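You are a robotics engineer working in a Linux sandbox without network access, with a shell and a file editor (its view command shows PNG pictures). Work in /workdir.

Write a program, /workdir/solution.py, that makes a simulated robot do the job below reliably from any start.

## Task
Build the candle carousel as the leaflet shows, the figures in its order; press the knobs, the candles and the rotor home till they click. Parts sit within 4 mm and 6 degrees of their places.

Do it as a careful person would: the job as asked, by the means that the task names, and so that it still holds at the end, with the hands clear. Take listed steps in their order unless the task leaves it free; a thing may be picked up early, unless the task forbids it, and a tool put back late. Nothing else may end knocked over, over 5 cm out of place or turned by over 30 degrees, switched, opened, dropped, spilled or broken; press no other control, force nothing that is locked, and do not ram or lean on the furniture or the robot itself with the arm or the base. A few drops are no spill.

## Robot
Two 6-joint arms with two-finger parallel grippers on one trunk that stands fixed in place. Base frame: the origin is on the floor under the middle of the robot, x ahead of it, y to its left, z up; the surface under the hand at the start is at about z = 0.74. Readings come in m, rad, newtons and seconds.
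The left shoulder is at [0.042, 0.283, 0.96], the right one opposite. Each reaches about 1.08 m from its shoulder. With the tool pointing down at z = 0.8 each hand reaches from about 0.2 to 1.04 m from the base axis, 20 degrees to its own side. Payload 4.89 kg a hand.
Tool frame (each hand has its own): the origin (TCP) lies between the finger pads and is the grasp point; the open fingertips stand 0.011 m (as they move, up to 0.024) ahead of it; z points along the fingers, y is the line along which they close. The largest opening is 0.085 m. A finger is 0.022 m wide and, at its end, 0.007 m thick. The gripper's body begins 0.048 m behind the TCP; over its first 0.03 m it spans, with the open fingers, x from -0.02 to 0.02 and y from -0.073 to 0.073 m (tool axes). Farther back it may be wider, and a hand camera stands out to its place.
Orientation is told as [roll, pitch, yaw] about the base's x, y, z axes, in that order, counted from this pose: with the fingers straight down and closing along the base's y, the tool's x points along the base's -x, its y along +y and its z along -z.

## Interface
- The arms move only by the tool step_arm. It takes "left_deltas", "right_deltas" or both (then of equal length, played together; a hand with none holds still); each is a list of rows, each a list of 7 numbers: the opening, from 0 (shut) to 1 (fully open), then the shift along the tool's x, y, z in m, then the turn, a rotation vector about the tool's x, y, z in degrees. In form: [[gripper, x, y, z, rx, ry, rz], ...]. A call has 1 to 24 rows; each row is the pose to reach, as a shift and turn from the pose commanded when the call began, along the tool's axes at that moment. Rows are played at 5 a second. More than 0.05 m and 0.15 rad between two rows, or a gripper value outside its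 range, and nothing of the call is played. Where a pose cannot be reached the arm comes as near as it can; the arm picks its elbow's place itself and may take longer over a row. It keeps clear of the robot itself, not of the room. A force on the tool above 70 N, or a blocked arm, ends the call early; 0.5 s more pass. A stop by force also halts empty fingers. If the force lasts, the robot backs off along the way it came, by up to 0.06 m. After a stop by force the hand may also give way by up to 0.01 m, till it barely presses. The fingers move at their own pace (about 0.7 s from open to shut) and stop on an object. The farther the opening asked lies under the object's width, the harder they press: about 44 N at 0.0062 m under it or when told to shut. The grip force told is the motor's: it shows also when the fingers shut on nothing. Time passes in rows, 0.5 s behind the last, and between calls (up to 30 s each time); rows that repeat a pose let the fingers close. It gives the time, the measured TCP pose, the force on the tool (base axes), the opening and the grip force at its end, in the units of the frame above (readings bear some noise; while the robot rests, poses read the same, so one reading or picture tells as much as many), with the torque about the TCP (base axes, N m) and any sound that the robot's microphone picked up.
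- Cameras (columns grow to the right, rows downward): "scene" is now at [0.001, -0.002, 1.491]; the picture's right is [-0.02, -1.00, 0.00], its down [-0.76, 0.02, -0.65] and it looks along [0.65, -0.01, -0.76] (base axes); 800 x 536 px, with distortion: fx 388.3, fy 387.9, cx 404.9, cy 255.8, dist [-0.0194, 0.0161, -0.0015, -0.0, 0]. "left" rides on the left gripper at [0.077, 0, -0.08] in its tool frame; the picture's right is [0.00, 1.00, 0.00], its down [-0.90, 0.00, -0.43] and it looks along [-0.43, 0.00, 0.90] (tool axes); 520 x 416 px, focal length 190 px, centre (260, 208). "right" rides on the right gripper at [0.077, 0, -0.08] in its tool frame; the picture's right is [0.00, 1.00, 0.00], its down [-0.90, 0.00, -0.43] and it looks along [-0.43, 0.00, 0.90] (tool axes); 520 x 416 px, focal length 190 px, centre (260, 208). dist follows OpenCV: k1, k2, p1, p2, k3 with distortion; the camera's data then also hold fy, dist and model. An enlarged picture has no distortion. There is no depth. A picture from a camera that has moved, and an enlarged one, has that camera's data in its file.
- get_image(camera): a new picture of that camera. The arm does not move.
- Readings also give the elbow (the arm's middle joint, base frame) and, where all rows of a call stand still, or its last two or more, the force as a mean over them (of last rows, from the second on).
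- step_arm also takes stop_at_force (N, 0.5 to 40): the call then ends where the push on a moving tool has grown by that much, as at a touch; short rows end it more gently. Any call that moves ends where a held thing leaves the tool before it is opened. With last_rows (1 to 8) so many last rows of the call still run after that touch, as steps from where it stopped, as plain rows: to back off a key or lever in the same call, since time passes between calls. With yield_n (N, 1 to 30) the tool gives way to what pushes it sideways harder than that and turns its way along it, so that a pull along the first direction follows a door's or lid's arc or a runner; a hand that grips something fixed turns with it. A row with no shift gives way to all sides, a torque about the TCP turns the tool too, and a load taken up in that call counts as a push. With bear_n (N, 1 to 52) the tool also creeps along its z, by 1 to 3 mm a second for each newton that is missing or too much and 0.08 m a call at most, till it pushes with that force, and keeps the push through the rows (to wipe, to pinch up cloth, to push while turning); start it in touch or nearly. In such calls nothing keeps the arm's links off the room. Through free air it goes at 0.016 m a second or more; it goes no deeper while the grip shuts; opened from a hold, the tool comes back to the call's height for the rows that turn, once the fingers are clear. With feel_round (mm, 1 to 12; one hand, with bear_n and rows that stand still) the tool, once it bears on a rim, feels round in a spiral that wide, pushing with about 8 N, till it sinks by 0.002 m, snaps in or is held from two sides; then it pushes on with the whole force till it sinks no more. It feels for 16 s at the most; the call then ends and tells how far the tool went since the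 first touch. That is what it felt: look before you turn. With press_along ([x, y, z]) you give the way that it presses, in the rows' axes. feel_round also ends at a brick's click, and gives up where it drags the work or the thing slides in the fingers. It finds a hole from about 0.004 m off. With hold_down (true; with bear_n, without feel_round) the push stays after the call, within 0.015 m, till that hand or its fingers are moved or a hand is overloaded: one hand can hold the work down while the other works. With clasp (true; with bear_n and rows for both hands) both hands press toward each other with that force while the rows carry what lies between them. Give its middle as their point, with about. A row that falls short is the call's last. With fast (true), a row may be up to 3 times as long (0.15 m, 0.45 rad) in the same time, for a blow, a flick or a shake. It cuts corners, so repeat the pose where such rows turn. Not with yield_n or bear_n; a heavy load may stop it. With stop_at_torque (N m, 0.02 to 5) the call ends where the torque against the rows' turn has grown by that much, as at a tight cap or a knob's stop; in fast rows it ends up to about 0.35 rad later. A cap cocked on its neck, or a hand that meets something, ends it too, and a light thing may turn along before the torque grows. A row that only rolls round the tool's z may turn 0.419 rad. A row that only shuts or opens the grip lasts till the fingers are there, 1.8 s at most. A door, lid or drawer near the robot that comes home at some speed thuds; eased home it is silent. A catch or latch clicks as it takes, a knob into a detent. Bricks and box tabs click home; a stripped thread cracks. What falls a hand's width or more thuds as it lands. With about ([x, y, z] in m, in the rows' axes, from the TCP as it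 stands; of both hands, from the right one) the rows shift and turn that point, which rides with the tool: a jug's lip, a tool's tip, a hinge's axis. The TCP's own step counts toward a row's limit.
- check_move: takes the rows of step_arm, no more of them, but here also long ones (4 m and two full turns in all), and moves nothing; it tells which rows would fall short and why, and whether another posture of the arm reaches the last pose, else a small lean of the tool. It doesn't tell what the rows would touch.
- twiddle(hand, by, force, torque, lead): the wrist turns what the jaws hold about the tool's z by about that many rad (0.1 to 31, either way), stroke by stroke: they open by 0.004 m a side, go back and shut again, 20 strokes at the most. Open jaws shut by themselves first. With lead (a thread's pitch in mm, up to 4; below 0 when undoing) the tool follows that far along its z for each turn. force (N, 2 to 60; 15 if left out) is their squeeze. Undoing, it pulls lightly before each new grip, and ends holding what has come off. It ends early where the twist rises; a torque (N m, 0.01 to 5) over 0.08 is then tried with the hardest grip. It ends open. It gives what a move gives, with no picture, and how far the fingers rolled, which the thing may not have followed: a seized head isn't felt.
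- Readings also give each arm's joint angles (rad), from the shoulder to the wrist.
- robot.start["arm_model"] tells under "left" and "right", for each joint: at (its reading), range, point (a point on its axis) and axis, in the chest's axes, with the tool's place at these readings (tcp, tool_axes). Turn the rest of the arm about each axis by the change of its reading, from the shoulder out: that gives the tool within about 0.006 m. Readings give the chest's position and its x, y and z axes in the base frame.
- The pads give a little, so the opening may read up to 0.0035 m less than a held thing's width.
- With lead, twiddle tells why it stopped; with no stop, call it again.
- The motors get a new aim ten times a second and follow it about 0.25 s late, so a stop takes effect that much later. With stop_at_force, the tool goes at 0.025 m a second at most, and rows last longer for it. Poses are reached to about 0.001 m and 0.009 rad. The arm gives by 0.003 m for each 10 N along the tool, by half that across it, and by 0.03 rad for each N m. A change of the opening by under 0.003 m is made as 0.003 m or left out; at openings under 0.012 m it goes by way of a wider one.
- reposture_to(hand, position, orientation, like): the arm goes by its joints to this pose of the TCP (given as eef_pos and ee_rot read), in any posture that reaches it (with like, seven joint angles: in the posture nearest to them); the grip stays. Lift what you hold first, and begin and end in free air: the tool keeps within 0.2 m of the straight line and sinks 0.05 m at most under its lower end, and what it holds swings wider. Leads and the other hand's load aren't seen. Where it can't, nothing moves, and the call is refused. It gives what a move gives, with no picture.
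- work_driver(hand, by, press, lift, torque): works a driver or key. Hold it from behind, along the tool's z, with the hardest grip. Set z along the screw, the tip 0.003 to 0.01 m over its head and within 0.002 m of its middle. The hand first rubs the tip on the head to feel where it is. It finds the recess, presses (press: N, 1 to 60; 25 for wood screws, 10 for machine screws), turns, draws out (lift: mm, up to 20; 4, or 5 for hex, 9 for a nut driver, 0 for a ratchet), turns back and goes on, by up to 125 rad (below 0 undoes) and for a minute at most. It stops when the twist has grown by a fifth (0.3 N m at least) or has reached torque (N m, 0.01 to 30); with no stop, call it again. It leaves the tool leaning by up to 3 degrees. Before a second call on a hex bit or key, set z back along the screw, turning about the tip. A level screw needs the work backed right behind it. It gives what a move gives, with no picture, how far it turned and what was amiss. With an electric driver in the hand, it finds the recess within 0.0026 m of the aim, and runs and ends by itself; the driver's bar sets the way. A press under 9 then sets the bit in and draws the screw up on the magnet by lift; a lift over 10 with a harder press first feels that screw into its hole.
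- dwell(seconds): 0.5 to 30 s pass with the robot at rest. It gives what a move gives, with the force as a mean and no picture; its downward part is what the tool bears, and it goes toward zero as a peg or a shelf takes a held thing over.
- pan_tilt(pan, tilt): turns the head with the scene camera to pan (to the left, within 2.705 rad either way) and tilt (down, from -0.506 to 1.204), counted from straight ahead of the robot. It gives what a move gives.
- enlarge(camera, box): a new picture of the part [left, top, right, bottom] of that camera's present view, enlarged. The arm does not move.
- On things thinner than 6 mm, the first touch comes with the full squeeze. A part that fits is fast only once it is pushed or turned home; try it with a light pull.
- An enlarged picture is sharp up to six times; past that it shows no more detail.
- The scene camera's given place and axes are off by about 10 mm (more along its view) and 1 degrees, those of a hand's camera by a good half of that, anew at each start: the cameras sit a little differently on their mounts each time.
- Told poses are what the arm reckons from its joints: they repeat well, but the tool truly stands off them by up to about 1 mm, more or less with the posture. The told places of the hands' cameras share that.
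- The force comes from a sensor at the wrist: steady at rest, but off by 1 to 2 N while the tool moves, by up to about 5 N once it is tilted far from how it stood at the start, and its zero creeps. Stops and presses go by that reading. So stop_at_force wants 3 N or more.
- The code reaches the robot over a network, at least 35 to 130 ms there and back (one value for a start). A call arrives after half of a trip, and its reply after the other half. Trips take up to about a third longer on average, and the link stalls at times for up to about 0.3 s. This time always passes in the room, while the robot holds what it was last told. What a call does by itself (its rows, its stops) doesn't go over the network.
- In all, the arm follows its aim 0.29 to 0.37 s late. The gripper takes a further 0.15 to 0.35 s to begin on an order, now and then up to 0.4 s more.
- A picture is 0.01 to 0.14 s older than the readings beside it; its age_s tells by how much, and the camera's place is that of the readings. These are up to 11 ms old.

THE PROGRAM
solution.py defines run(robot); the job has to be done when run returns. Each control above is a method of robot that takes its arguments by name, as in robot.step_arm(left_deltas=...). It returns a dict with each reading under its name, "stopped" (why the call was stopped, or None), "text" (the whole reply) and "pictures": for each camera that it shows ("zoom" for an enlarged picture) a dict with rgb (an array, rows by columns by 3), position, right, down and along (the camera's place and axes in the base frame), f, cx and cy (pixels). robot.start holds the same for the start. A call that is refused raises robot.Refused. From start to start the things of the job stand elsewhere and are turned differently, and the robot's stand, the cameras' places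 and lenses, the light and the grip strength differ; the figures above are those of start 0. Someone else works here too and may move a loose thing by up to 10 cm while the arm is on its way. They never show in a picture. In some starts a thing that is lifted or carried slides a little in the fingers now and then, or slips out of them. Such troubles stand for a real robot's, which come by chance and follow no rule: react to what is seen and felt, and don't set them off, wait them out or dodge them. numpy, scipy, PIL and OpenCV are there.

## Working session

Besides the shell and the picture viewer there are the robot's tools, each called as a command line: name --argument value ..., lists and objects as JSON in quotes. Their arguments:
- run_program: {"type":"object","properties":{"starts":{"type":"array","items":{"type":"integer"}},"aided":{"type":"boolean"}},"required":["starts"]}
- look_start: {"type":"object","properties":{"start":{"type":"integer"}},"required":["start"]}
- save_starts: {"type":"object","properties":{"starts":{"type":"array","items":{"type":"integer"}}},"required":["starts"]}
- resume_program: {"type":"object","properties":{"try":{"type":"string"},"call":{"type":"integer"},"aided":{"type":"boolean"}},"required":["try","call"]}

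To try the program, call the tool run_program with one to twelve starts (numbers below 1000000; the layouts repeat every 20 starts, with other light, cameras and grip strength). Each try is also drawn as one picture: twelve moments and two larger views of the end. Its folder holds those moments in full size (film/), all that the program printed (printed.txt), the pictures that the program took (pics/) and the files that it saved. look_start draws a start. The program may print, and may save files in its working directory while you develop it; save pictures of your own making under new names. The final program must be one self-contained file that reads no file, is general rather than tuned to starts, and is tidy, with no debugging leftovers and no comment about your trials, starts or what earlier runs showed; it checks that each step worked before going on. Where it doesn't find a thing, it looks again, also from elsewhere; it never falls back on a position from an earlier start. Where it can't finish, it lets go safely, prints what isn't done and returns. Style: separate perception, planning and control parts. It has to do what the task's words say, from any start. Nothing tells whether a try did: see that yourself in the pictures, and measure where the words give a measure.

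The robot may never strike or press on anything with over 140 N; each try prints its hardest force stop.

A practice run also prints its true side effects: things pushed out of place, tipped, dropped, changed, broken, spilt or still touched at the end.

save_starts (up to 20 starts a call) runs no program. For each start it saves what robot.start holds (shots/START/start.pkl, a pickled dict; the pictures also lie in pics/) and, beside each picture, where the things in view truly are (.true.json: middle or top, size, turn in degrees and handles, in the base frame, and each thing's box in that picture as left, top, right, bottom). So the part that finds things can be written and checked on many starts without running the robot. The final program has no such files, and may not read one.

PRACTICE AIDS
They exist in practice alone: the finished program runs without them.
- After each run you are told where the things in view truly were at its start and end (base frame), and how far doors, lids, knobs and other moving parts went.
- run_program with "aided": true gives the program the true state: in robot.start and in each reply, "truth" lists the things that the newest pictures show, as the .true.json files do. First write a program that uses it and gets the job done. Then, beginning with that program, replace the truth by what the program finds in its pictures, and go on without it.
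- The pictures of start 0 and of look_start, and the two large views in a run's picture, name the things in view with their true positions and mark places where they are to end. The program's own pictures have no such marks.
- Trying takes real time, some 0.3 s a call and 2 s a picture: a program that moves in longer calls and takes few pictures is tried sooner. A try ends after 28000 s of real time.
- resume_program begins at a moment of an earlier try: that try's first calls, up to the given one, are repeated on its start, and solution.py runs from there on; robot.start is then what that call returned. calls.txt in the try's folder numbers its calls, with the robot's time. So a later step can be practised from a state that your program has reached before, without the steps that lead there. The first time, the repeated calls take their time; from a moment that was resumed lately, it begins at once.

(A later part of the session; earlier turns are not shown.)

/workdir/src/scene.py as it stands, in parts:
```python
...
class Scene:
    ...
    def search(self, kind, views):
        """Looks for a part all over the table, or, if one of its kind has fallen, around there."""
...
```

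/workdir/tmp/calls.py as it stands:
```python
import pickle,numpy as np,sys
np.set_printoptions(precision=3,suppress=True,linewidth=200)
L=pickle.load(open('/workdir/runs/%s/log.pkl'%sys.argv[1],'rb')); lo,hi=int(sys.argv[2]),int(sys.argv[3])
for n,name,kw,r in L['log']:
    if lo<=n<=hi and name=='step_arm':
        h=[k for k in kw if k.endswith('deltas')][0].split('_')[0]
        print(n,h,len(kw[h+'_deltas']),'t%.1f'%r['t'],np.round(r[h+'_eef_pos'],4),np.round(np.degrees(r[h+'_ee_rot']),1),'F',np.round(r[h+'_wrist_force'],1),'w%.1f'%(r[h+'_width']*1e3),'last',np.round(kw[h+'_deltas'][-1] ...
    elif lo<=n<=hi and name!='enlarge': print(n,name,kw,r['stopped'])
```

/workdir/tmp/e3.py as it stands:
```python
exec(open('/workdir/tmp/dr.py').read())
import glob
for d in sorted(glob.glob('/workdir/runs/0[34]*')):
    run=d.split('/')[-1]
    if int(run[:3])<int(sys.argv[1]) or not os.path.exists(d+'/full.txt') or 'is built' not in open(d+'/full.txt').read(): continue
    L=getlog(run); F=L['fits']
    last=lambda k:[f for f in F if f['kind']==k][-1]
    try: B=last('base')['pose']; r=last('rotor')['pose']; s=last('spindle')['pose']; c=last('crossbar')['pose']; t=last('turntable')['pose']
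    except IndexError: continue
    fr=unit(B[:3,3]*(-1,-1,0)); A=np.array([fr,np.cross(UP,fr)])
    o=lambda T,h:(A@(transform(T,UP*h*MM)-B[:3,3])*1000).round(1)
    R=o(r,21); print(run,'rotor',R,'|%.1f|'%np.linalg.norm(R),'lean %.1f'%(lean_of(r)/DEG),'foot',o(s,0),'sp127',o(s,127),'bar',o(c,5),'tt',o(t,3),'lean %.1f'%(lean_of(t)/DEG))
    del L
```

```bash
cd /workdir && python tmp/calls.py 044_start82 1082 1113 | cut -c1-220; cat tmp/dev.py
```

```text
1082 right 4 t1611.2 [ 0.524 -0.069  0.946] [  0.4 -70.3 123. ] F [-0.1  1.3  3.9] w17.0 last [ 0.     0.023 -0.     0.01  -0.011  0.211 -0.092] 
1084 right 5 t1613.3 [ 0.523 -0.069  0.933] [  0.5 -70.3 122.9] F [-0.7  1.2  4. ] w17.0 last [ 0.     0.012  0.     0.004 -0.022 -0.115 -0.036] 
1085 right 1 t1614.2 [ 0.523 -0.068  0.933] [  0.4 -70.3 123. ] F [-0.2  1.4  4.1] w17.0 last [ 0. -0.  0.  0.  0.  0.  0.] 
1086 right 1 t1615.1 [ 0.523 -0.069  0.932] [  0.4 -70.3 123. ] F [-0.8  1.8  3.9] w17.0 last [ 0.     0.001 -0.     0.001  0.     0.     0.   ] 
1087 right 1 t1616.0 [ 0.522 -0.069  0.929] [  0.4 -70.3 123. ] F [-1.   1.   3.5] w17.0 last [ 0.     0.001 -0.     0.001  0.     0.     0.   ] 
1088 right 1 t1616.9 [ 0.522 -0.069  0.928] [  0.4 -70.3 123. ] F [-0.8  1.2  3.5] w17.0 last [ 0.     0.001 -0.     0.001  0.     0.     0.   ] 
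1089 right 1 t1617.8 [ 0.523 -0.069  0.928] [  0.3 -70.4 123. ] F [-0.8  1.3  6.8] w17.0 last [ 0.     0.001 -0.     0.001  0.     0.     0.   ] 
1090 right 1 t1618.7 [ 0.523 -0.069  0.928] [  0.2 -70.5 123.1] F [-0.8  1.4 10.2] w17.0 last [ 0.     0.001 -0.     0.001  0.     0.     0.   ] 
1091 right 1 t1619.6 [ 0.522 -0.069  0.933] [  0.5 -70.3 122.9] F [-1.   1.4  2.6] w17.0 last [ 0.    -0.007  0.    -0.003  0.     0.     0.   ] 
1092 right 1 t1620.5 [ 0.522 -0.069  0.933] [  0.5 -70.3 122.9] F [-0.8  1.5  2.7] w17.0 last [0.    0.    0.    0.001 0.    0.    0.   ] 
1093 right 1 t1621.4 [ 0.522 -0.068  0.933] [  0.4 -70.3 123. ] F [-0.9  1.6  2.4] w17.0 last [ 0.  0. -0.  0.  0.  0.  0.] 
1094 right 1 t1622.3 [ 0.522 -0.068  0.931] [  0.4 -70.3 123. ] F [-0.7  2.2  3.3] w17.0 last [ 0.     0.001 -0.     0.001  0.     0.     0.   ] 
1095 right 1 t1623.2 [ 0.522 -0.068  0.93 ] [  0.4 -70.3 123. ] F [-0.8  1.9  3.5] w17.0 last [ 0.     0.001 -0.     0.001  0.     0.     0.   ] 
1096 right 1 t1624.1 [ 0.522 -0.068  0.928] [  0.5 -70.3 122.9] F [-0.7  1.   3.4] w17.0 last [ 0.     0.001 -0.     0.001  0.     0.     0.   ] 
1097 right 1 t1625.0 [ 0.523 -0.068  0.928] [  0.3 -70.4 123. ] F [-0.8  1.3  7.1] w17.0 last [ 0.     0.001 -0.     0.001  0.     0.     0.   ] 
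1098 right 1 t1625.9 [ 0.523 -0.068  0.928] [  0.2 -70.5 123.1] F [-0.6  1.2 10.8] w17.0 last [ 0.     0.001 -0.     0.001  0.     0.     0.   ] 
1099 right 1 t1626.8 [ 0.522 -0.068  0.934] [  0.5 -70.3 122.9] F [-1.   2.   3.4] w17.0 last [ 0.    -0.008  0.    -0.003  0.     0.     0.   ] 
1100 right 1 t1627.7 [ 0.522 -0.069  0.934] [  0.5 -70.3 122.9] F [-1.   1.4  3.7] w17.0 last [ 0.     0.001  0.001 -0.     0.     0.     0.   ] 
1101 right 1 t1628.6 [ 0.522 -0.069  0.931] [  0.4 -70.3 123. ] F [-0.8  1.7  3. ] w17.0 last [ 0.     0.001 -0.     0.001  0.     0.     0.   ] 
1102 right 1 t1629.5 [ 0.522 -0.069  0.93 ] [  0.4 -70.3 123. ] F [-0.6  1.1  3.9] w17.0 last [ 0.     0.001 -0.     0.001  0.     0.     0.   ] 
1103 right 1 t1630.4 [ 0.522 -0.069  0.928] [  0.5 -70.3 122.9] F [-0.6  1.5  3.9] w17.0 last [ 0.     0.001 -0.     0.001  0.     0.     0.   ] 
1104 right 3 t1631.6 [ 0.522 -0.068  0.928] [  0.4 -70.3 123. ] F [-0.6  1.7  4.8] w17.0 last [ 0.     0.007 -0.     0.003  0.     0.     0.   ] stopped in row 3 (right hand): the force on the tool changed
1105 right 2 t1632.7 [ 0.522 -0.068  0.928] [  0.2 -70.5 123.1] F [-0.6  1.9 11. ] w17.0 last [ 0.     0.001 -0.     0.001  0.     0.     0.   ] 
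1106 right 2 t1633.9 [ 0.523 -0.068  0.928] [  0.1 -70.6 123.2] F [-0.6  2.1 14.8] w17.0 last [ 0.     0.001 -0.     0.001  0.     0.     0.   ] 
1107 right 2 t1635.0 [ 0.522 -0.068  0.927] [ -0.1 -70.7 123.4] F [-0.6  2.  18. ] w17.0 last [ 0.     0.001 -0.     0.001  0.     0.     0.   ] 
1108 right 2 t1636.1 [ 0.523 -0.068  0.926] [ -0.2 -70.8 123.4] F [-0.3  2.  18.8] w17.0 last [ 0.     0.001 -0.     0.001  0.     0.     0.   ] 
1109 right 2 t1637.2 [ 0.522 -0.068  0.924] [ -0.1 -70.6 123.3] F [-1.   1.4 15.6] w17.0 last [ 0.     0.001 -0.     0.001  0.     0.     0.   ] 
1110 right 1 t1638.1 [ 0.522 -0.069  0.923] [  0.1 -70.5 123.2] F [-1.3  1.4 13.5] w17.0 last [ 0.    -0.001  0.    -0.     0.     0.     0.   ] 
1111 right 1 t1640.2 [ 0.522 -0.069  0.924] [  0.2 -70.6 123.1] F [-2.   1.5  3.6] w24.1 last [0.282 0.    0.    0.    0.    0.    0.   ] 
1112 right 4 t1641.7 [ 0.522 -0.068  0.951] [  0.  -70.4 123.6] F [-0.9  1.8  3. ] w24.1 last [ 0.282 -0.028  0.    -0.01   0.     0.     0.   ] 
1113 right 10 t1644.5 [ 0.464 -0.107  0.976] [  0.  -70.4 123.5] F [-0.8  2.1  3.5] w24.1 last [ 0.282 -0.024  0.07  -0.008  0.     0.     0.   ] 
# ---- development footer (never in the final file)
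import pickle, sys, time, traceback, io
np.set_printoptions(precision=1,suppress=True,linewidth=200)
DEV=dict(resume=None,stop=None,verbose=True)
KINDS={k.name:k for k in list(globals().values()) if isinstance(k,Kind)}
class Proxy:
    def __init__(s,robot,n=0): s._r=robot; s.n=n; s.start=robot.start; s.Refused=robot.Refused; s.log=[]; s.last=None; s.pics={}
    def __getattr__(s,name):
        f=getattr(s._r,name)
        def call(**kw):
            r=f(**kw); s.n+=1; s.last=r
            for p in r.get('pictures',{}).values(): p['n']=s.n; s.pics[s.n]=cv2.imencode('.jpg',p['rgb'][...,::-1],[cv2.IMWRITE_JPEG_QUALITY,98,cv2.IMWRITE_JPEG_SAMPLING_FACTOR,cv2.IMWRITE_JPEG_SAMPLING_FACTOR_444])[1]
            s.log.append((s.n,name,kw,{k:({c:{a:b for a,b in p.items() if a!='rgb'} for c,p in v.items()} if k=='pictures' else v) for k,v in r.items()}))
            if name not in('enlarge','get_image'):
                odd=[l for l in r['text'].split('\n') if not l.startswith(('t:','left_','right_','chest','head pan','left joints','right joints'))]
                odd=[l for l in odd if 'by as much as was asked' not in l and not l.startswith(('hardest press','stops so far'))]
                if odd: say('  !',' | '.join(odd)[:400])
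            return r
        return call
PX=[None]; FITS=[]
def say(*a): print('[%d]'%PX[0].n,*a)
class P_(pickle.Pickler):
    def persistent_id(s,o):
        if isinstance(o,Proxy): return 'robot'
        if isinstance(o,Kind): return 'k'+o.name
        if isinstance(o,Step): return 's%d'%LEAFLET.index(o)
        if isinstance(o,type) and globals().get(o.__name__) is o: return 'c'+o.__name__
class U_(pickle.Unpickler):
    def persistent_load(s,p): return PX[0] if p=='robot' else KINDS[p[1:]] if p[0]=='k' else LEAFLET[int(p[1:])] if p[0]=='s' else globals()[p[1:]]
def dvec(a,b): return np.r_[(b[:3,3]-a[:3,3])*1000,turn_vector(b[:3,:3]@a[:3,:3].T)/DEG]
def eul(T):
    a=Rotation.from_matrix(T[:3,:3]@tool_axes(0)).as_euler('ZXY')/DEG; return '%.0f/%.0f/%.0f'%(a[0],-a[2],a[1])
_vinit=View.__init__
def vinit(s,picture,camera,opening,load=None):
    _vinit(s,picture,camera,opening,load); s.rec=dict(n=picture.get('n'),pic={k:v for k,v in picture.items() if k!='rgb'},opening=opening,load=load and (load.kind.name,load.pose))
View.__init__=vinit
def vrec(v): return dict(v.rec,mount=v.camera.mount,corr=v.camera.correction.copy(),tone=v.camera.table_tone)
_fit=fit
def fit(thing,views,freedom,start=None,slack=1.5*MM,others=()):
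    r=_fit(thing,views,freedom,start,slack,others); who=sys._getframe(1).f_code.co_name
    if who=='measure_seated': thing=sys._getframe(1).f_locals['part']
    if len(views)<15 and who!='recalibrate' and sys._getframe(2).f_code.co_name!='<genexpr>':
        FITS.append(dict(n=PX[0].n,who=who,kind=thing.kind.name,prior=thing.pose,start=start,pose=r.pose,q=r.quality,freedom=freedom,slack=slack,views=[vrec(v) for v in views],others=[(o.kind.name,o.pose) for o in others]))
        if DEV['verbose']: say('  fit#%d'%(len(FITS)-1),who,thing.kind.name,'q%.2f'%r.quality,dvec(thing.pose,r.pose))
    return r
_cal=calibrate
def calibrate(views,base,*a):
    r=_cal(views,base,*a); camera=views[0].camera
    if len(views)<10:
        FITS.append(dict(n=PX[0].n,who='cal',kind='base',prior=base.pose,pose=r.pose,q=r.quality,views=[vrec(v) for v in views],others=[]))
        say('  cal',len(views),'q%.2f'%r.quality,dvec(base.pose,r.pose),dvec(np.eye(4),camera.correction))
    return r
def wrap_method(cls,name,before=None,after=None):
    f=getattr(cls,name)
    def g(s,*a,**k):
        if before: before(s,*a,**k)
        r=f(s,*a,**k)
        if after: after(s,r,*a,**k)
        return r
    setattr(cls,name,g)
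def where(s): return (inverse(W[0].scene.base.pose)@s.carried.pose)[:3,3]*1000
wrap_method(Arm,'sink',after=lambda s,r,*a:say('  sink',r,'F',s.force,'part',where(s)))
def after_play(s,r,poses,**o):
    if DEV['verbose'] and s.load and (o.get('stop_at_force')==6 or not r) or sys._getframe(2).f_code.co_name=='press':
        h=vis(s.pose)
        if s.load and W[0].scene: h=(inverse(W[0].scene.base.pose)@s.carried.pose)[:3,3]*1000
        say('  play',len(poses),o.get('stop_at_force',''),r,'F',s.force,'w%.1f'%(s.width*1000),'err',dvec(s.aim,s.pose)[:3],'part',h)
wrap_method(Arm,'play',after=after_play)
wrap_method(Builder,'plan',after=lambda s,r,part,*a:r and say(' plan',part.kind.name,r.arm.name,'pick',eul(part.pose@r.grasp.pick),'place',eul(r.goal@r.grasp.hold),'cost %.1f'%r.cost,'' if r.to_seat else 'STAGING'))
class Halt(BaseException): pass
def before_build(s,step):
    i=LEAFLET.index(step); say('STEP',i,step.kind.name,'t=%.0f'%PX[0].last['t'] if PX[0].last and 't' in PX[0].last else '')
    with open('state_%d.pkl'%i,'wb') as f: P_(f).dump((PX[0].n,s))
    if DEV['stop']==i: raise Halt
wrap_method(Builder,'build',before=before_build,after=lambda s,r,step:step in s.scene.built and say(' built',step.kind.name,dvec(np.eye(4),inverse(s.scene.seat(step))@s.scene.built[step].pose)[:3],'lean %.1f'%(lean_of(s.scene.built[step].pose)/DEG)))
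W=[None]
def after_watch(s,r,arm,step,*a):
    T=s.scene.built[step.host].pose; out=unit(T[:3,:3]@(np.array(step.place)*(1,1,0))); d=((arm.carried.pose if arm.load else s.scene.seat(step))-s.scene.seat(step))[:3,3]*1000
    say('  peg tipped %.1f'%(r*1000),'fig out/on/up',np.array([d@out,d@np.cross(T[:3,2],out),d@T[:3,2]-10]),'lean %.1f'%(lean_of(T)/DEG),'z %.1f'%(vis(T)[2]))
wrap_method(Builder,'watch_peg',after=after_watch)
_open=Scene.open_steps.fget
Scene.open_steps=property(lambda s:[x for x in _open(s) if DEV.get('only') is None or LEAFLET.index(x) in DEV['only']])
def vis(T): return (inverse(W[0].scene.base.pose)@T)[:3,3]*1000
wrap_method(Scene,'is_home',after=lambda s,r,step:say('  home' if r else '  NOT HOME',step.kind.name,dvec(np.eye(4),inverse(s.seat(step))@s.built[step].pose)))
wrap_method(Scene,'undo',before=lambda s,step:say('  UNDO',step.kind.name))
wrap_method(Builder,'press_from_above',after=lambda s,r,step:say('  TOP PRESS',step.kind.name,r.clicked))
NREC=[0]
def before_recover(s,trouble):
    NREC[0]+=1
    with open('state_r%d.pkl'%NREC[0],'wb') as f: P_(f).dump((PX[0].n,s))
    if NREC[0]>DEV.get('maxrec',99): raise Halt
def after_recover(s,r,trouble):
    say(' recovered; loose:','WANTED' if s.scene.wanted and not s.working_arm.load else '',[k.name for k in s.scene.wanted])
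    if DEV.get('halt_lost') and s.scene.wanted and not s.working_arm.load: raise Halt
wrap_method(Job,'recover',before=before_recover,after=after_recover)
STOCK=[]
def before_stock(s,views,*a):
    STOCK.append(1)
    with open('stock_%d.pkl'%len(STOCK),'wb') as f: P_(f).dump((PX[0].n,(s,[vrec(v) for v in views])))
wrap_method(Scene,'take_stock',before=before_stock)
def after_confirm(s,r,part,views):
    new=[t for t in s.loose if t.kind is part.kind and np.linalg.norm(t.middle-part.middle)<.02]
    say('  CONFIRM',part.kind.name,len(views),(part.middle*1000).round(),'lean %.0f q%.2f'%(lean_of(part.pose)/DEG,part.quality),'->',[((t.middle*1000).round().tolist(),round(lean_of(t.pose)/DEG),round(float(t.quality),2)) for t in new])
    with open('confirm_%d.pkl'%PX[0].n,'wb') as f: P_(f).dump((PX[0].n,(s,part,[vrec(v) for v in views])))
wrap_method(Scene,'confirm',after=after_confirm)
wrap_method(Builder,'__init__',after=lambda s,r,*a:W.__setitem__(0,s))
SLIP={}; RNG=[None]; NSLIP=Counter()
def after_grip(s,r,arm,part,grasp):
    k=part.kind.name; SLIP.pop(arm,None)
    if RNG[0].random()<DEV.get('slip',0) and k in DEV.get('slip_kinds',[k]) and NSLIP[k]<DEV.get('slip_max',1)*sum(x.kind is part.kind for x in LEAFLET):
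        SLIP[arm]=int(RNG[0].integers(*DEV.get('slip_rows',(3,15)))); NSLIP[k]+=1
wrap_method(Builder,'grip',after=after_grip)
_play=Arm.play
def play(s,poses,**o):
    if s.load and s in SLIP:
        k=SLIP[s]
        if k>=len(poses): SLIP[s]-=len(poses)
        else:
            del SLIP[s]; d=s.deltas(poses[:k+3])
            for row in d[s.name+'_deltas'][k:]: row[0]=min(1,(s.width+.008)/FULL_OPENING)
            s.read(s.robot.step_arm(**d)); s.aim=s.pose; part,s.load=s.carried,None
            say('  FORCED SLIP',part.kind.name,(part.middle*1000).round())
            raise Slip(f"the {part.kind.name} slipped out of the fingers",part)
    return _play(s,poses,**o)
Arm.play=play
_run=run
def run(robot):
    PX[0]=px=Proxy(robot); t0=time.time(); out=sys.stdout; sys.stdout=buf=io.StringIO()
    RNG[0]=np.random.default_rng(int(robot.start['pictures']['scene']['rgb'].sum())+DEV.get('seed',0))
    try:
        if DEV.get('exp'): DEV['exp'](px)
        elif DEV['resume']:
            d,i=DEV['resume']; px.n,w=U_(open('/workdir/runs/%s/state_%d.pkl'%(d,i),'rb')).load(); W[0]=w
            w.work(); w.finish()
        else: _run(px)
    except Halt: pass
    except Exception:
        print('Error',traceback.format_exc()[-DEV.get('tb',300):]); P_(open('state_err.pkl','wb')).dump((px.n,W[0]))
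    if PX[0].last: print('END t=%.0f'%max(e[3].get('t',0) for e in px.log), 'open',[x.kind.name for x in W[0].scene.open_steps] if W[0].scene else None)
    sys.stdout=out; print(''.join(l for l in buf.getvalue().splitlines(True) if any(w in l for w in DEV.get('keys',('!','Trouble','Error','Not done','NOT'))))[-700:]); open('full.txt','w').write(buf.getvalue())
    print('real %.0f s, cpu %.0f, calls %d, pics %d'%(time.time()-t0,time.process_time(),px.n,len(px.pics)))
    pickle.dump(dict(log=px.log,pics=px.pics,fits=FITS,start={k:v for k,v in px.start.items() if k!='pictures'}),open('log.pkl','wb'))
def peek(arm,tag):
    if not DEV.get('peek') or not arm.load or arm.load.kind.name not in DEV['peek'] or abs(arm.pose[2,2])>.8: return
    px=PX[0]; p=px.start['pictures']['scene']; T=told_pose(p); foot=arm.carried.pose[:3,3]
    l=transform(inverse(T),foot+UP*.02); u,v=l[:2]/l[2]*p['f']+(p['cx'],p['cy'])
    r=px._r.enlarge(camera='scene',box=[int(u-66),int(v-44),int(u+67),int(v+45)]); px.n+=1
    cv2.imwrite('peek_%d.jpg'%px.n,r['pictures']['zoom']['rgb'][...,::-1])
    tr=[t for t in r.get('truth',[]) if arm.load.kind.name in str(t) or 'bearing' in str(t)]
    say('  PEEK',tag,'model mid',(arm.carried.middle*1000).round(1),'foot',(foot*1000).round(1),str(tr)[:600])
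wrap_method(Arm,'sink',before=lambda s,*a:peek(s,'hover'),after=lambda s,r,*a:peek(s,'sunk'))
```

```bash
cd /workdir && sed -n 292,335p src/planner.py; cat src/fallen.py; cat src/search.py
```

```text
        askew = point @ make_pose(axes=turn(part.pose[2, :3] * skew * DEG)) @ inverse(point)
        hold, _ = off_the_table(part, hold, width_between_pads(kind, hold))
        width = width_between_pads(kind, hold)
        if transform(inverse(hold), spot * UP)[2] < finger_reach(width) - 1.5 * MM:
            cost = 0.5 + 0.01 * abs(tilt) + 0.02 * abs(roll) + 0.06 * abs(skew) + 10 * abs(spot - kind.height / 2)
            yield Grasp(askew @ hold, hold, width, cost, max(width_between_pads(kind, askew @ hold) - width, 0))


def prying_grasps(part):
    """From more sides and more aslant, for a part that stands close beside something."""
    grip = GRIPS[part.kind]
    for sole, tilt, spin in itertools.product((grip.sole, grip.sole + 5), range(-60, 61, 15), np.arange(0, 360, 7.5)):
        hold = upright((0, 0, 0), spin * DEG) @ replace(grip, sole=sole).tool_pose(tilt)
        yield Grasp(hold, hold, grip.width * MM, 0.5 + 0.01 * abs(tilt) + 0.1 * (sole - grip.sole))


def rough_bar_grasps(part):
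    """Anywhere along a bar, and by its faces if it stands on its edge: good only for laying it out."""
    grip, underside, side = GRIPS[CROSSBAR], np.eye(4), np.sign(part.pose[2, 1])
    if is_on_edge(part):
        grip, underside = Grip(10, 6), make_pose(np.array([0, -12 * side, 5]) * MM, turn([-side * np.pi / 2, 0, 0]))
    for along, tilt, spin in itertools.product(range(-60, 61, 20), range(-45, 46, 15), (0, np.pi)):
        hold = underside @ upright((along * MM, 0, 0), spin) @ grip.tool_pose(tilt)
        yield Grasp(hold, hold, grip.width * MM, 0.5 + 0.01 * abs(tilt) + 0.02 * abs(along))


def is_on_edge(part):
    return part.kind is CROSSBAR and abs(part.pose[2, 1]) > abs(part.pose[2, 2])


def is_on_side(part):
    """Whether a slim, round part lies."""
    return lies(part.pose) and not part.kind.symmetry


def grasps_of(part):
    if part.kind is CROSSBAR:
        return [] if is_on_edge(part) else list(bar_grasps(part))
    if stands_on_head(part.pose):
        return list(headstand_grasps(part))
    return list(lying_grasps(part) if is_on_side(part) else standing_grasps(GRIPS[part.kind]))


def stance(kind, grasp):
from search import *
# ======================================================================================
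# Perception, part 3: searching for a part that has fallen, and may rest anyhow on anything.
# ======================================================================================

FALL_HEIGHTS = np.arange(4, 110, 4) * MM
WHEEL_LEANS, OTHER_LEANS = np.array([0, 30, 60]) * DEG, np.array([0, 90]) * DEG


def coloured_spots(kind, views, floor, area, others):
    """Points over an area at which the views agree on this kind's colour, and how well; none on other things."""
    spots = np.vstack([table_grid(area, 4 * MM, floor + height).reshape(-1, 3) for height in FALL_HEIGHTS])
    total, count = colour_sums(kind.colour, spots, views)
    shares = total / (count + 1)
    spots, shares = spots[shares > 0.3], shares[shares > 0.3]
    apart = cKDTree(np.vstack([other.cloud for other in others])).query(spots)[0] > 4 * MM
    return spots[apart], shares[apart]


def posed(kind, axes, spots):
    """Poses with these axes that put the middle of a kind's main colour on these spots."""
    poses = np.tile(np.eye(4), (len(axes), 1, 1))
    poses[:, :3, :3], poses[:, :3, 3] = axes, spots - axes @ kind.core
    return poses


def best_coloured(kind, lean, spots, shares, views, floor, limit):
    """The poses that lean about so much and fit the colours best: many are drawn at random, and a few improved."""
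    random = np.random.default_rng(0)
    count = int(np.clip(20 * len(spots) * kind.length / 0.05, 3000, 30000))
    angles = random.uniform(-np.pi, np.pi, (count, 3)) * (1, 0, 1) + np.outer(random.normal(lean, 10 * DEG, count), (0, 1, 0))
    cores = random.choice(spots, count, p=shares ** 4 / np.sum(shares ** 4))
    poses = posed(kind, Rotation.from_euler("ZYZ", angles).as_matrix(), cores)
    poses = poses[np.minimum(poses[:, 2, 3], poses[:, 2, 3] + poses[:, 2, 2] * kind.height) > floor - 6 * MM]
    scores, found = colour_scores(kind, poses, views), []
    while len(found) < limit and scores.max(initial=0) > 0.1:
        pose = poses[scores.argmax()]
        for spread in np.array([5, 5, 3, 3, 2, 1]) * MM:
            steps = random.normal(0, spread, (200, 6)) * np.linspace(0, 1, 200)[:, None] ** 0.3
            trials = posed(kind, Rotation.from_rotvec(2 * steps[:, 3:] / kind.length).as_matrix() @ pose[:3, :3],
                           transform(pose, kind.core) + steps[:, :3])
            pose = trials[colour_scores(kind, trials, views).argmax()]
        found.append(pose)
        gaps = poses[:, :3, :3] @ kind.core + poses[:, :3, 3] - transform(poses[scores.argmax()], kind.core)
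        scores[np.linalg.norm(gaps, axis=1) < max(kind.length / 4, 12 * MM)] = 0
    return found


def measure_freely(thing, views, others):
    """Measures a thing that may be a few millimetres off in every way."""
    kind, pose = thing.kind, thing.pose
    if kind.wheel:
        sweeps = zip(turns(pose, transform(pose, kind.core), *pose[:3, :3].T * 5 * DEG), (4, 4, 36 // kind.symmetry))
        pose = best_aligned(kind, pose_grid(pose, *sweeps), views, 4 * MM, others)[1]
        pose = aligned(kind, pose, views, 6 * MM, others, turn_known=False)
    for step in (2 * MM, 1 * MM):
        x, y, z = pose[:3, :3].T * step
        swings = turns(pose, transform(pose, kind.middle), *(2 * np.array([x, y, z]) / kind.length))
        along, across, spin = ((x, (z, y), swings[1:]) if kind is CROSSBAR else (z, (x, y), swings[:2]))
        for sweeps in ([(shifts(along)[0], 7)], [(row, 2) for row in (*shifts(*across), *spin)]):
            pose = best_aligned(kind, pose_grid(pose, *sweeps), views, step, others)[1]
    swing = min(6 * MM / kind.length, 10 * DEG)
    freedom = np.vstack([shifts(*np.eye(3) * 3 * MM), turns(pose, transform(pose, kind.middle), *np.eye(3) * swing)])
    seen = fit(Thing(kind, pose), views, freedom, slack=2 * MM, others=others)
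    if lean_of(seen.pose) < 6 * DEG:
        level = Thing(kind, upright(seen.middle - kind.middle, heading(seen.pose[:3, 0])))
        level = fit(level, views, table_freedom(level, 2 * MM), others=others)
        return level if level.quality > seen.quality - 0.03 else seen
    return seen


def tipped_all_round(*leans):
    return [about_z(yaw * DEG) @ turn([0, lean * DEG, 0]) for lean in leans for yaw in range(0, 360, 45)]


def look_alikes(thing):
    """The poses that a thing's own may be mistaken for."""
    kind, axes = thing.kind, thing.pose[:3, :3]
    if kind is CROSSBAR:
        flat = about_z(heading(axes[:, 0])) @ turn([0, -np.arcsin(axes[2, 0]), 0])
        choices = [flat, flat @ turn([np.pi / 2, 0, 0])]
    elif kind.wheel:
        choices = [np.eye(3), *tipped_all_round(30, 60)] if thing.quality < 0.6 else []
    elif kind.height < 3 * kind.radius:
        choices = [np.eye(3), END_OVER_END, *tipped_all_round(90)]
    else:
        choices = [axes @ END_OVER_END]
    return [make_pose(thing.middle - axes @ kind.middle, axes) for axes in choices]


def merit(thing, views):
    """How well a thing fits the views, by its edges, its colours and the mark on its top."""
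    if thing.kind is not BEARING and stands_on_head(thing.pose):
        return 0.0
    return thing.quality + 0.5 * (likeness(thing, views) + top_contrast(thing, views))


def measure_anyhow(kind, pose, views, others):
    middle = transform(pose, kind.middle)
    near = [other for other in others if np.linalg.norm(other.middle - middle) < 0.12 + other.kind.length / 2]
    return measure_freely(Thing(kind, pose), closest_views(views, middle), near)


def is_plausible(thing, views, floor):
    """Whether a thing is not sunk into the table, and shows in enough views to tell how far off it is."""
    return thing.cloud[:, 2].min() > floor - 8 * MM and len(closest_views(views, thing.middle)) >= min(len(views), 2)


def best_way_round(thing, views, floor, others):
    """The thing measured in that of its look-alike poses which fits best; None if none fits."""
    best = max((measure_anyhow(thing.kind, pose, views, others) for pose in (thing.pose, *look_alikes(thing))),
               key=lambda seen: merit(seen, views))
    return best if best.quality > 0.55 and likeness(best, views) > 0.15 and is_plausible(best, views, floor) else None


def find_fallen(kind, views, floor, others, area, odds=even_odds, hints=()):
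    """The likeliest thing of this kind over an area, apart from the other things, or None; hints: poses to try."""
    spots, shares = coloured_spots(kind, views, floor, area, others)
    shares, limit = shares * odds(spots) ** 0.5, 2 + round(np.prod(area[1] - area[0]) / 0.25)
    roughs = list(hints)
    for lean in (WHEEL_LEANS if kind.wheel else OTHER_LEANS) if len(spots) else ():
        roughs += best_coloured(kind, lean, spots, shares, views, floor, limit)
    if kind.length < 0.07:
        roughs += candidates(kind, True, views, floor, limit, area, odds)
    found = [measure_anyhow(kind, pose, views, others) for pose in roughs]
    best = likeliest([thing for thing in found if is_plausible(thing, views, floor)], views, 0.1, odds)
    return best and best_way_round(best, views, floor, others)
from vision import *
# ======================================================================================
# Perception, part 2: searching the table for things.
# ======================================================================================

TABLE_HEIGHT = 0.74
WORK_AREA = np.array([(0.2, -0.75), (1.15, 0.75)])

# How far the base's pose may be off (m, rad). Close views cannot tell its turn from a roll of the camera.
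ROUGH_BASE_DOUBT = (0.02, 0.02, 0.0003, 0.001, 0.001, 0.05)
CLOSE_BASE_DOUBT = (0.02, 0.02, 0.002, 0.001, 0.001, 0.0002)


def table_grid(area, spacing, height):
    xs, ys = (np.arange(low, high, spacing) for low, high in area.T)
    return np.stack(np.meshgrid(xs, ys, [height], indexing="ij"), axis=-1)[:, :, 0]


def table_tone(views):
    """The commonest tone in the middle of the table."""
    grid = table_grid(np.array([(0.35, -0.45), (0.85, 0.45)]), 0.01, TABLE_HEIGHT)
    pixels = [view.project(grid) for view in views]
    tones = np.vstack([tone_of(lookup(view.rgb, at[view.shows(at)])) for view, at in zip(views, pixels)])
    tone = np.median(tones, axis=0)
    for _ in range(6):
        tone = np.median(tones[np.all(np.abs(tones - tone) < (0.4, 0.08, 0.1), axis=1)], axis=0)
    return tone


def colour_sums(name, points, views):
    """How much of a colour the views see at each point, and how many of them see the point."""
    total, count = np.zeros((2, *points.shape[:-1]), np.float32)
    for view in views:
        pixels = view.project(points)
        seen = view.shows(pixels)
        seen[seen] = lookup(view.masked, pixels[seen]) == 0
        total[seen] += lookup(view.colour(name), pixels[seen])
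        count += seen
    return total, count


def colour_scores(kind, poses, views):
    """How well the colours fit a thing of this kind at each pose: 1 at best, 0 on the bare table.

    Its margins count little where they lie over or under it, for there they line up with it from above.
    """
    if len(poses) > 4000:
        return np.concatenate([colour_scores(kind, half, views) for half in np.array_split(poses, 2)])

    def share(name, points):
        world = (points * MM) @ poses[:, :3, :3].transpose(0, 2, 1) + poses[:, None, :3, 3]
        total, count = colour_sums(name, world, views)
        return total / (count + 0.06 * np.sqrt(len(views))), count > 0

    marks = np.mean([share(*mark)[0].mean(axis=1) for mark in kind.marks], axis=0)
    spill, seen = share(*kind.margins)
    weights = seen * (1 - 0.9 * (poses[:, 2, :3] @ kind.outward.T) ** 2)
    return marks - np.sum(spill * weights, axis=1) / np.maximum(weights.sum(axis=1), 1)


@functools.lru_cache
def lying_pose(kind):
    """How a round part lies on its side: its top toward x, its middle over the origin."""
    weight = np.average(kind.cloud[:, 2], weights=np.hypot(*kind.cloud[:, :2].T)) * UP
    choices = [turn([0, angle * DEG, 0]) for angle in np.arange(80, 110, 0.25)]
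    axes = max(choices, key=lambda axes: ((kind.cloud - weight) @ axes[2]).min())
    return make_pose(-(axes @ kind.middle) * (1, 1, 0) - UP * (kind.cloud @ axes[2]).min(), axes)


def resting_poses(kind, lying, spacing):
    """The ways in which a thing can rest with its middle over the origin."""
    if lying:
        count = int(np.clip(np.pi * kind.height / spacing, 16, 72))
        return np.array([upright((0, 0, 0), yaw) @ lying_pose(kind) for yaw in np.arange(count) * 2 * np.pi / count])
    period = 2 * np.pi / max(kind.symmetry, 1)
    count = int(period * kind.radius / spacing / 1.5) if kind.symmetry and not kind.wheel else 1
    return np.array([upright((0, 0, 0), yaw) for yaw in np.arange(count) * period / count])


def even_odds(points):
    return 1.0


def candidates(kind, lying, views, floor, limit, area=WORK_AREA, odds=even_odds):
    """The poses in which the colours look most like a thing of this kind, best first; odds: a weight for each place."""
    spacing = np.clip(kind.radius / 10, 3 * MM, 20 * MM)
    rests = resting_poses(kind, lying, spacing)
    marks, margins = (transform(rests[0], points * MM) for _, points in (kind.marks[0], kind.margins))
    core, rim = (points[np.hypot(*points[:, :2].T).argmin()] for points in (marks, margins))
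    grid = table_grid(area, spacing, floor)
    total, count = colour_sums(kind.marks[0][0], grid + UP * core[2], views)
    inside = ndimage.maximum_filter(total / (count + 0.1), 2 * round(np.hypot(*core[:2]) / spacing) + 1)
    outside = ndimage.minimum_filter(total / (count + 0.1), 2 * round(np.hypot(*rim[:2]) / spacing) + 5)
    spots = grid[inside - outside > 0.3]
    if not len(spots):
        return []
    poses = np.tile(rests, (len(spots), 1, 1, 1))
    poses[:, :, :3, 3] += spots[:, None]
    poses = poses.reshape(-1, 4, 4)
    middles, found = poses[:, :3, :3] @ kind.middle + poses[:, :3, 3], []
    scores = colour_scores(kind, poses, views)
    scores *= (scores > 0.1) * odds(middles)
    while len(found) < limit and scores.max() > 0:
        best = scores.argmax()
        found.append(poses[best])
        scores[np.linalg.norm(middles - middles[best], axis=1) < max(kind.radius, kind.height / 2 * lying, 15 * MM)] = 0
    return found


def aligned(kind, pose, views, reach, others=(), turn_known=True):
    """The pose slid over the table by up to `reach`, and turned, till its outline lies on edges."""
    step, middle = reach / 3, transform(pose, kind.middle)
    slides = [(row, 3) for row in shifts((step, 0, 0), (0, step, 0))]
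    if not (kind.symmetry or lies(pose)):
        return best_aligned(kind, pose_grid(pose, *slides), views, step, others)[1]
    swing = min(step / max(kind.radius, kind.height / 2), 8 * DEG)
    sweep = (turns(pose, middle, UP * swing)[0], 3)
    pose = best_aligned(kind, pose_grid(pose, *slides, sweep), views, step, others)[1]
    if kind.wheel and not turn_known:
        sweep = (np.r_[0, 0, 0, UP * 2.5 * DEG], 4)
        starts = [pose @ upright((0, 0, 0), yaw) for yaw in np.arange(0, 2 * np.pi / kind.symmetry, 22.5 * DEG)]
        slides = [(row / 2, 1) for row, _ in slides]
        pose = max((best_aligned(kind, pose_grid(start, *slides, sweep), views, step, others) for start in starts),
                   key=lambda found: found[0])[1]
    return pose


def table_freedom(thing, reach):
    """How a thing that rests on a level surface may be off."""
    freedom = shifts((reach, 0, 0), (0, reach, 0), (0, 0, 1.2 * MM))
    if thing.kind.symmetry or lies(thing.pose):
        freedom = np.vstack([freedom, turns(thing.pose, thing.middle, UP * 10 * DEG)])
    return freedom


def sharpen(thing, views, reach, others=(), turn_known=True):
    """Measures a resting thing that is within `reach` of where it is thought to be."""
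    start = Thing(thing.kind, aligned(thing.kind, thing.pose, views, reach, others, turn_known))
    return fit(start, views, table_freedom(start, reach), slack=reach / 2, others=others)


def nearest_turn(thing, pose):
    """Of the poses in which a thing looks the same, the one that is turned most like this pose."""
    yaw = heading((inverse(thing.pose) @ pose)[:3, 0])
    left_over = wrap(yaw, 2 * np.pi / thing.kind.symmetry) if thing.kind.symmetry else 0
    return thing.pose @ upright((0, 0, 0), yaw - left_over)


def find_base(cameras, views):
    """Finds the base and uses it to correct the cameras' mounts."""
    for camera in cameras:
        camera.table_tone = table_tone([view for view in views if view.camera is camera])
    for rough in candidates(BASE, False, views, TABLE_HEIGHT, 3):
        sightings = []
        for camera in cameras:
            own = [view for view in views if view.camera is camera]
            camera.correction = np.eye(4)
            base = Thing(BASE, aligned(BASE, rough, own, 18 * MM, turn_known=False))
            for slack in (12 * MM, 4 * MM):
                base = calibrate(own, base, slack, ROUGH_BASE_DOUBT)
            sightings += [(view, base) for view in own if view.shows(view.project(base.middle))]
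        for _, seen in sightings:
            seen.pose = nearest_turn(seen, base.pose)
        base = calibrate(views, base, 3 * MM, ROUGH_BASE_DOUBT, sightings)
        if base.quality > 0.7:
            return base
    return None


def recalibrate(views, base):
    """Corrects a camera's mount anew, from close views of the base."""
    sightings = []
    for view in views:
        sweeps = [(row, 4) for row in shifts(*np.eye(3) * 3 * MM)]
        start = Thing(BASE, best_aligned(BASE, pose_grid(base.pose, *sweeps), [view], 3 * MM)[1])
        seen = fit(start, [view], np.diag([0.005] * 3 + [0.02] * 3), slack=3 * MM)
        if seen.quality > 0.7:
            sightings.append((view, seen))
    return calibrate(views, base, 2 * MM, CLOSE_BASE_DOUBT, sightings)


def table_top(views, floor):
    """A grid over the table's plane, and which of its points are on the table."""
    grid = table_grid(WORK_AREA + [(-0.1, -0.25), (0.1, 0.25)], 5 * MM, floor)
    total, count = colour_sums("table", grid, views)
    labels, _ = ndimage.label(ndimage.binary_opening(total > 0.6 * count + 0.1, iterations=2))
    bare = labels == np.bincount(labels[labels > 0]).argmax()
    hull = cv2.convexHull(cv2.findNonZero(bare.astype(np.uint8)))
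    return grid, cv2.fillConvexPoly(np.zeros(bare.shape, np.uint8), hull, 1) > 0


def find_stands(views, grid, on_table, known):
    """The leaflet stands: oblongs of paper on the table, with a sheet that leans one way or the other.

    A known stand stays unless it is seen better, or elsewhere.
    """
    total, count = colour_sums("paper", grid, views)
    paper = ndimage.binary_opening(ndimage.binary_fill_holes((total > 0.6 * count) & on_table), np.ones((9, 9)))
    found, stands = [], []
    for contour in cv2.findContours(paper.astype(np.uint8), cv2.RETR_EXTERNAL, cv2.CHAIN_APPROX_NONE)[0]:
        columns, rows = cv2.approxPolyDP(contour, 2.5, True)[:, 0].T
        corners = grid[rows, columns]
        for start, end in zip(corners, np.roll(corners, 1, axis=0)):
            if np.linalg.norm(end - start) < 0.15:
                continue
            for corner, other, side in itertools.product((start, end), (start, end), (-1, 1)):
                along = unit(other - corner)
                middle = corner + STAND_PLATE.half[1] * along + STAND_PLATE.half[0] * side * np.cross(UP, along)
                pose = upright(middle, heading(along) + np.pi / 2)
                covered = STAND_PLATE.distance(transform(inverse(pose), grid[::3, ::3])) < 1 * MM
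                if along.any() and covered.any() and paper[::3, ::3][covered].mean() > 0.6:
                    found += [sharpen(Thing(STAND, pose @ upright((0, 0, 0), half)), views, 15 * MM)
                              for half in (0, np.pi)]
    known = [replace(stand, quality=0.7) for stand in known]
    for stand in sorted(found + known, key=lambda stand: -stand.quality):
        if stand.quality > 0.65 and all(np.linalg.norm(stand.middle - other.middle) > 0.4 for other in stands):
            stands.append(stand)
    return stands


def find_part(kind, views, floor, others, area=WORK_AREA, odds=even_odds):
    """The likeliest thing of this kind that stands on the table, or None; a knob lies on its side."""
    lying, found = kind is KNOB, []
    for rough in candidates(kind, lying, views, floor, 2 if kind in (BASE, RACK) else 3, area, odds):
        middle = make_pose(transform(rough, kind.middle))
        for yaw in (0, np.pi) if lying else (0,):
            pose = middle @ upright((0, 0, 0), yaw) @ inverse(middle) @ rough
            found.append(sharpen(Thing(kind, pose), views, max(6 * MM, kind.radius / 7), others, turn_known=False))
    return likeliest(found, views, 0.25, odds)


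def closest_views(views, point, count=10):
    showing = [view for view in views if view.shows(view.project(point), 10)]
    return sorted(showing, key=lambda view: view.pixel_size(point))[:count]


def top_contrast(thing, views):
    """How much the hole or the wick that marks a thing's top stands out."""
    if not thing.kind.telltale:
        return 0.0
    height, radius = thing.kind.telltale
    spot, ring = (transform(thing.pose, circle(each, height) * MM) for each in (0.6, radius))
    tones = [[lookup(view.smooth(1.0), view.project(points)) for points in (spot, ring)]
             for view in closest_views(views, thing.middle)]
    return np.mean([np.linalg.norm(inner - np.median(outer, axis=0), axis=1).max() for inner, outer in tones] or 0)


def likeliest(things, views, least, odds):
    """Of the things that look at least so much like their kind, the likeliest; or None."""
    scores = {thing: likeness(thing, views) * (1 + top_contrast(thing, views)) for thing in things}
    good = [thing for thing in things if scores[thing] > least]
    return max(good, key=lambda thing: scores[thing] * odds(thing.middle), default=None)


def likeness(thing, views):
    return thing.quality * colour_scores(thing.kind, thing.pose[None], views)[0]


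def find_clutter(views, grid, on_table):
    """Points that fill whatever else stands on the table: no view sees the table's colour through them."""
    total, count = colour_sums("table", grid + UP * 3 * MM, views)
    covered = ndimage.binary_opening((total < 0.35 * count) & ndimage.binary_erosion(on_table, iterations=3))
    layer, points = grid[::2, ::2][covered[::2, ::2]] + UP * 3 * MM, [np.zeros((0, 3))]
    for _ in range(20):
        points.append(layer)
        layer = layer + UP * 15 * MM
        total, count = colour_sums("table", layer, views)
        layer = layer[total < 0.35 * count]
    return np.vstack([*points, *(each + UP * 12 * MM for each in points)])
```

```bash
cd /workdir && cat > tmp/f1.py <<'E'
import re,glob,sys,numpy as np,collections
seat={'knob':154.4,'candle':18.4,'rotor':18.4+5+163}
R=collections.defaultdict(list); H=collections.defaultdict(list)
for f in sorted(glob.glob('runs/0[34]*_start*/full.txt')):
    if int(f[5:8])<36: continue
    kind=None; hops=0; stop=None; catches=[]
    for l in open(f):
        m=re.search(r'STEP (\d+) (\w+)',l)
        if m: kind=m.group(2); hops=0; stop=None; catches=[]
        if kind not in seat: continue
        m=re.search(r'sink (\w+) F .* part \[(.*)\]',l)
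        if m:
            hops+=1; z=float(m.group(2).split()[2])-seat[kind]
            if m.group(1)=='False': catches.append(round(z,1))
        m=re.search(r'play \d+ 6 False .* part \[(.*)\]',l)
        if m and stop is None: stop=float(m.group(1).split()[2])-seat[kind]
        if ' built ' in l or 'Trouble' in l:
            if hops: R[kind].append((stop,hops,catches,' built ' in l,f[5:-9],l.strip()[:50]))
            hops=0; stop=None; catches=[]
for k,v in R.items():
    s=np.array([x[0] for x in v if x[0] is not None and x[3]])
    print(k,len(v),'stop pct',np.percentile(s,[0,5,50,95,100]).round(1),'hops',sorted(collections.Counter(x[1] for x in v).items()))
    c=np.array([z for x in v for z in x[2]]); print('   catch heights',np.percentile(c,[0,5,50,95,100]).round(1) if len(c) else None)
    for x in v:
        if not x[3] or (x[0] or 0)>5.5: print('   ',x)
E
python tmp/f1.py; python tmp/e3.py 44
```

```text
knob 52 stop pct [-0.1  0.2  0.7  1.7  2.2] hops [(1, 46), (2, 2), (3, 1), (4, 1), (6, 2)]
   catch heights [ 9.4  9.6 11.9 13.2 13.2]
    (0.6999999999999886, 1, [], False, '041_start54', 'Trouble: there is no room to look.')
    (9.5, 3, [9.6, 9.4], False, '044_start82', 'Trouble: the knob is not home.')
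candle 96 stop pct [1.  1.2 1.7 2.1 2.4] hops [(1, 93), (2, 2), (3, 1)]
   catch heights [11.9 12.  12.6 12.8 12.8]
rotor 22 stop pct [0.2 0.8 1.3 1.7 1.7] hops [(1, 19), (3, 1), (9, 1), (12, 1)]
   catch heights [10.7 10.7 10.8 11.8 12.3]
    (0.799999999999983, 1, [], False, '044_start78', 'Trouble: the rotor is not home.')
    (0.09999999999999432, 12, [10.7, 10.8, 10.8, 10.8, 10.8, 10.7, 10.8, 10.8, 10.8, 10.8, 10.8], False, '044_start81', 'Trouble: the spindle is not where it was put.')
044_start76 rotor [-1.9 -4.1] |4.5| lean 1.7 foot [ 0.4 -0.1] sp127 [-1.2 -2.1] bar [ 0.  -1.5] tt [ 0.  -0.3] lean 1.1
044_start77 rotor [-2.  -1.1] |2.3| lean 1.2 foot [ 0.2 -0.1] sp127 [-0.4 -0.2] bar [0.1 0.5] tt [ 0.3 -0.3] lean 0.4
044_start78 rotor [-3.5  1.8] |3.9| lean 1.3 foot [0.2 0. ] sp127 [-2.9  1.3] bar [-1.2  0.7] tt [-1.   0.2] lean 0.4
044_start79 rotor [-0.7  1.9] |2.0| lean 0.5 foot [-0.2  0. ] sp127 [-0.1  1.4] bar [-0.2  0.4] tt [0.3 1.3] lean 1.4
044_start80 rotor [ 2.4 -1.4] |2.8| lean 1.1 foot [ 0.  -0.5] sp127 [ 1.5 -0.2] bar [0.5 0.3] tt [ 0.6 -0.5] lean 2.2
044_start81 rotor [1.5 0.4] |1.6| lean 0.7 foot [-0.4  0.4] sp127 [-1.1 -1.5] bar [-0.5  0.7] tt [0.2 0.8] lean 1.0
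```

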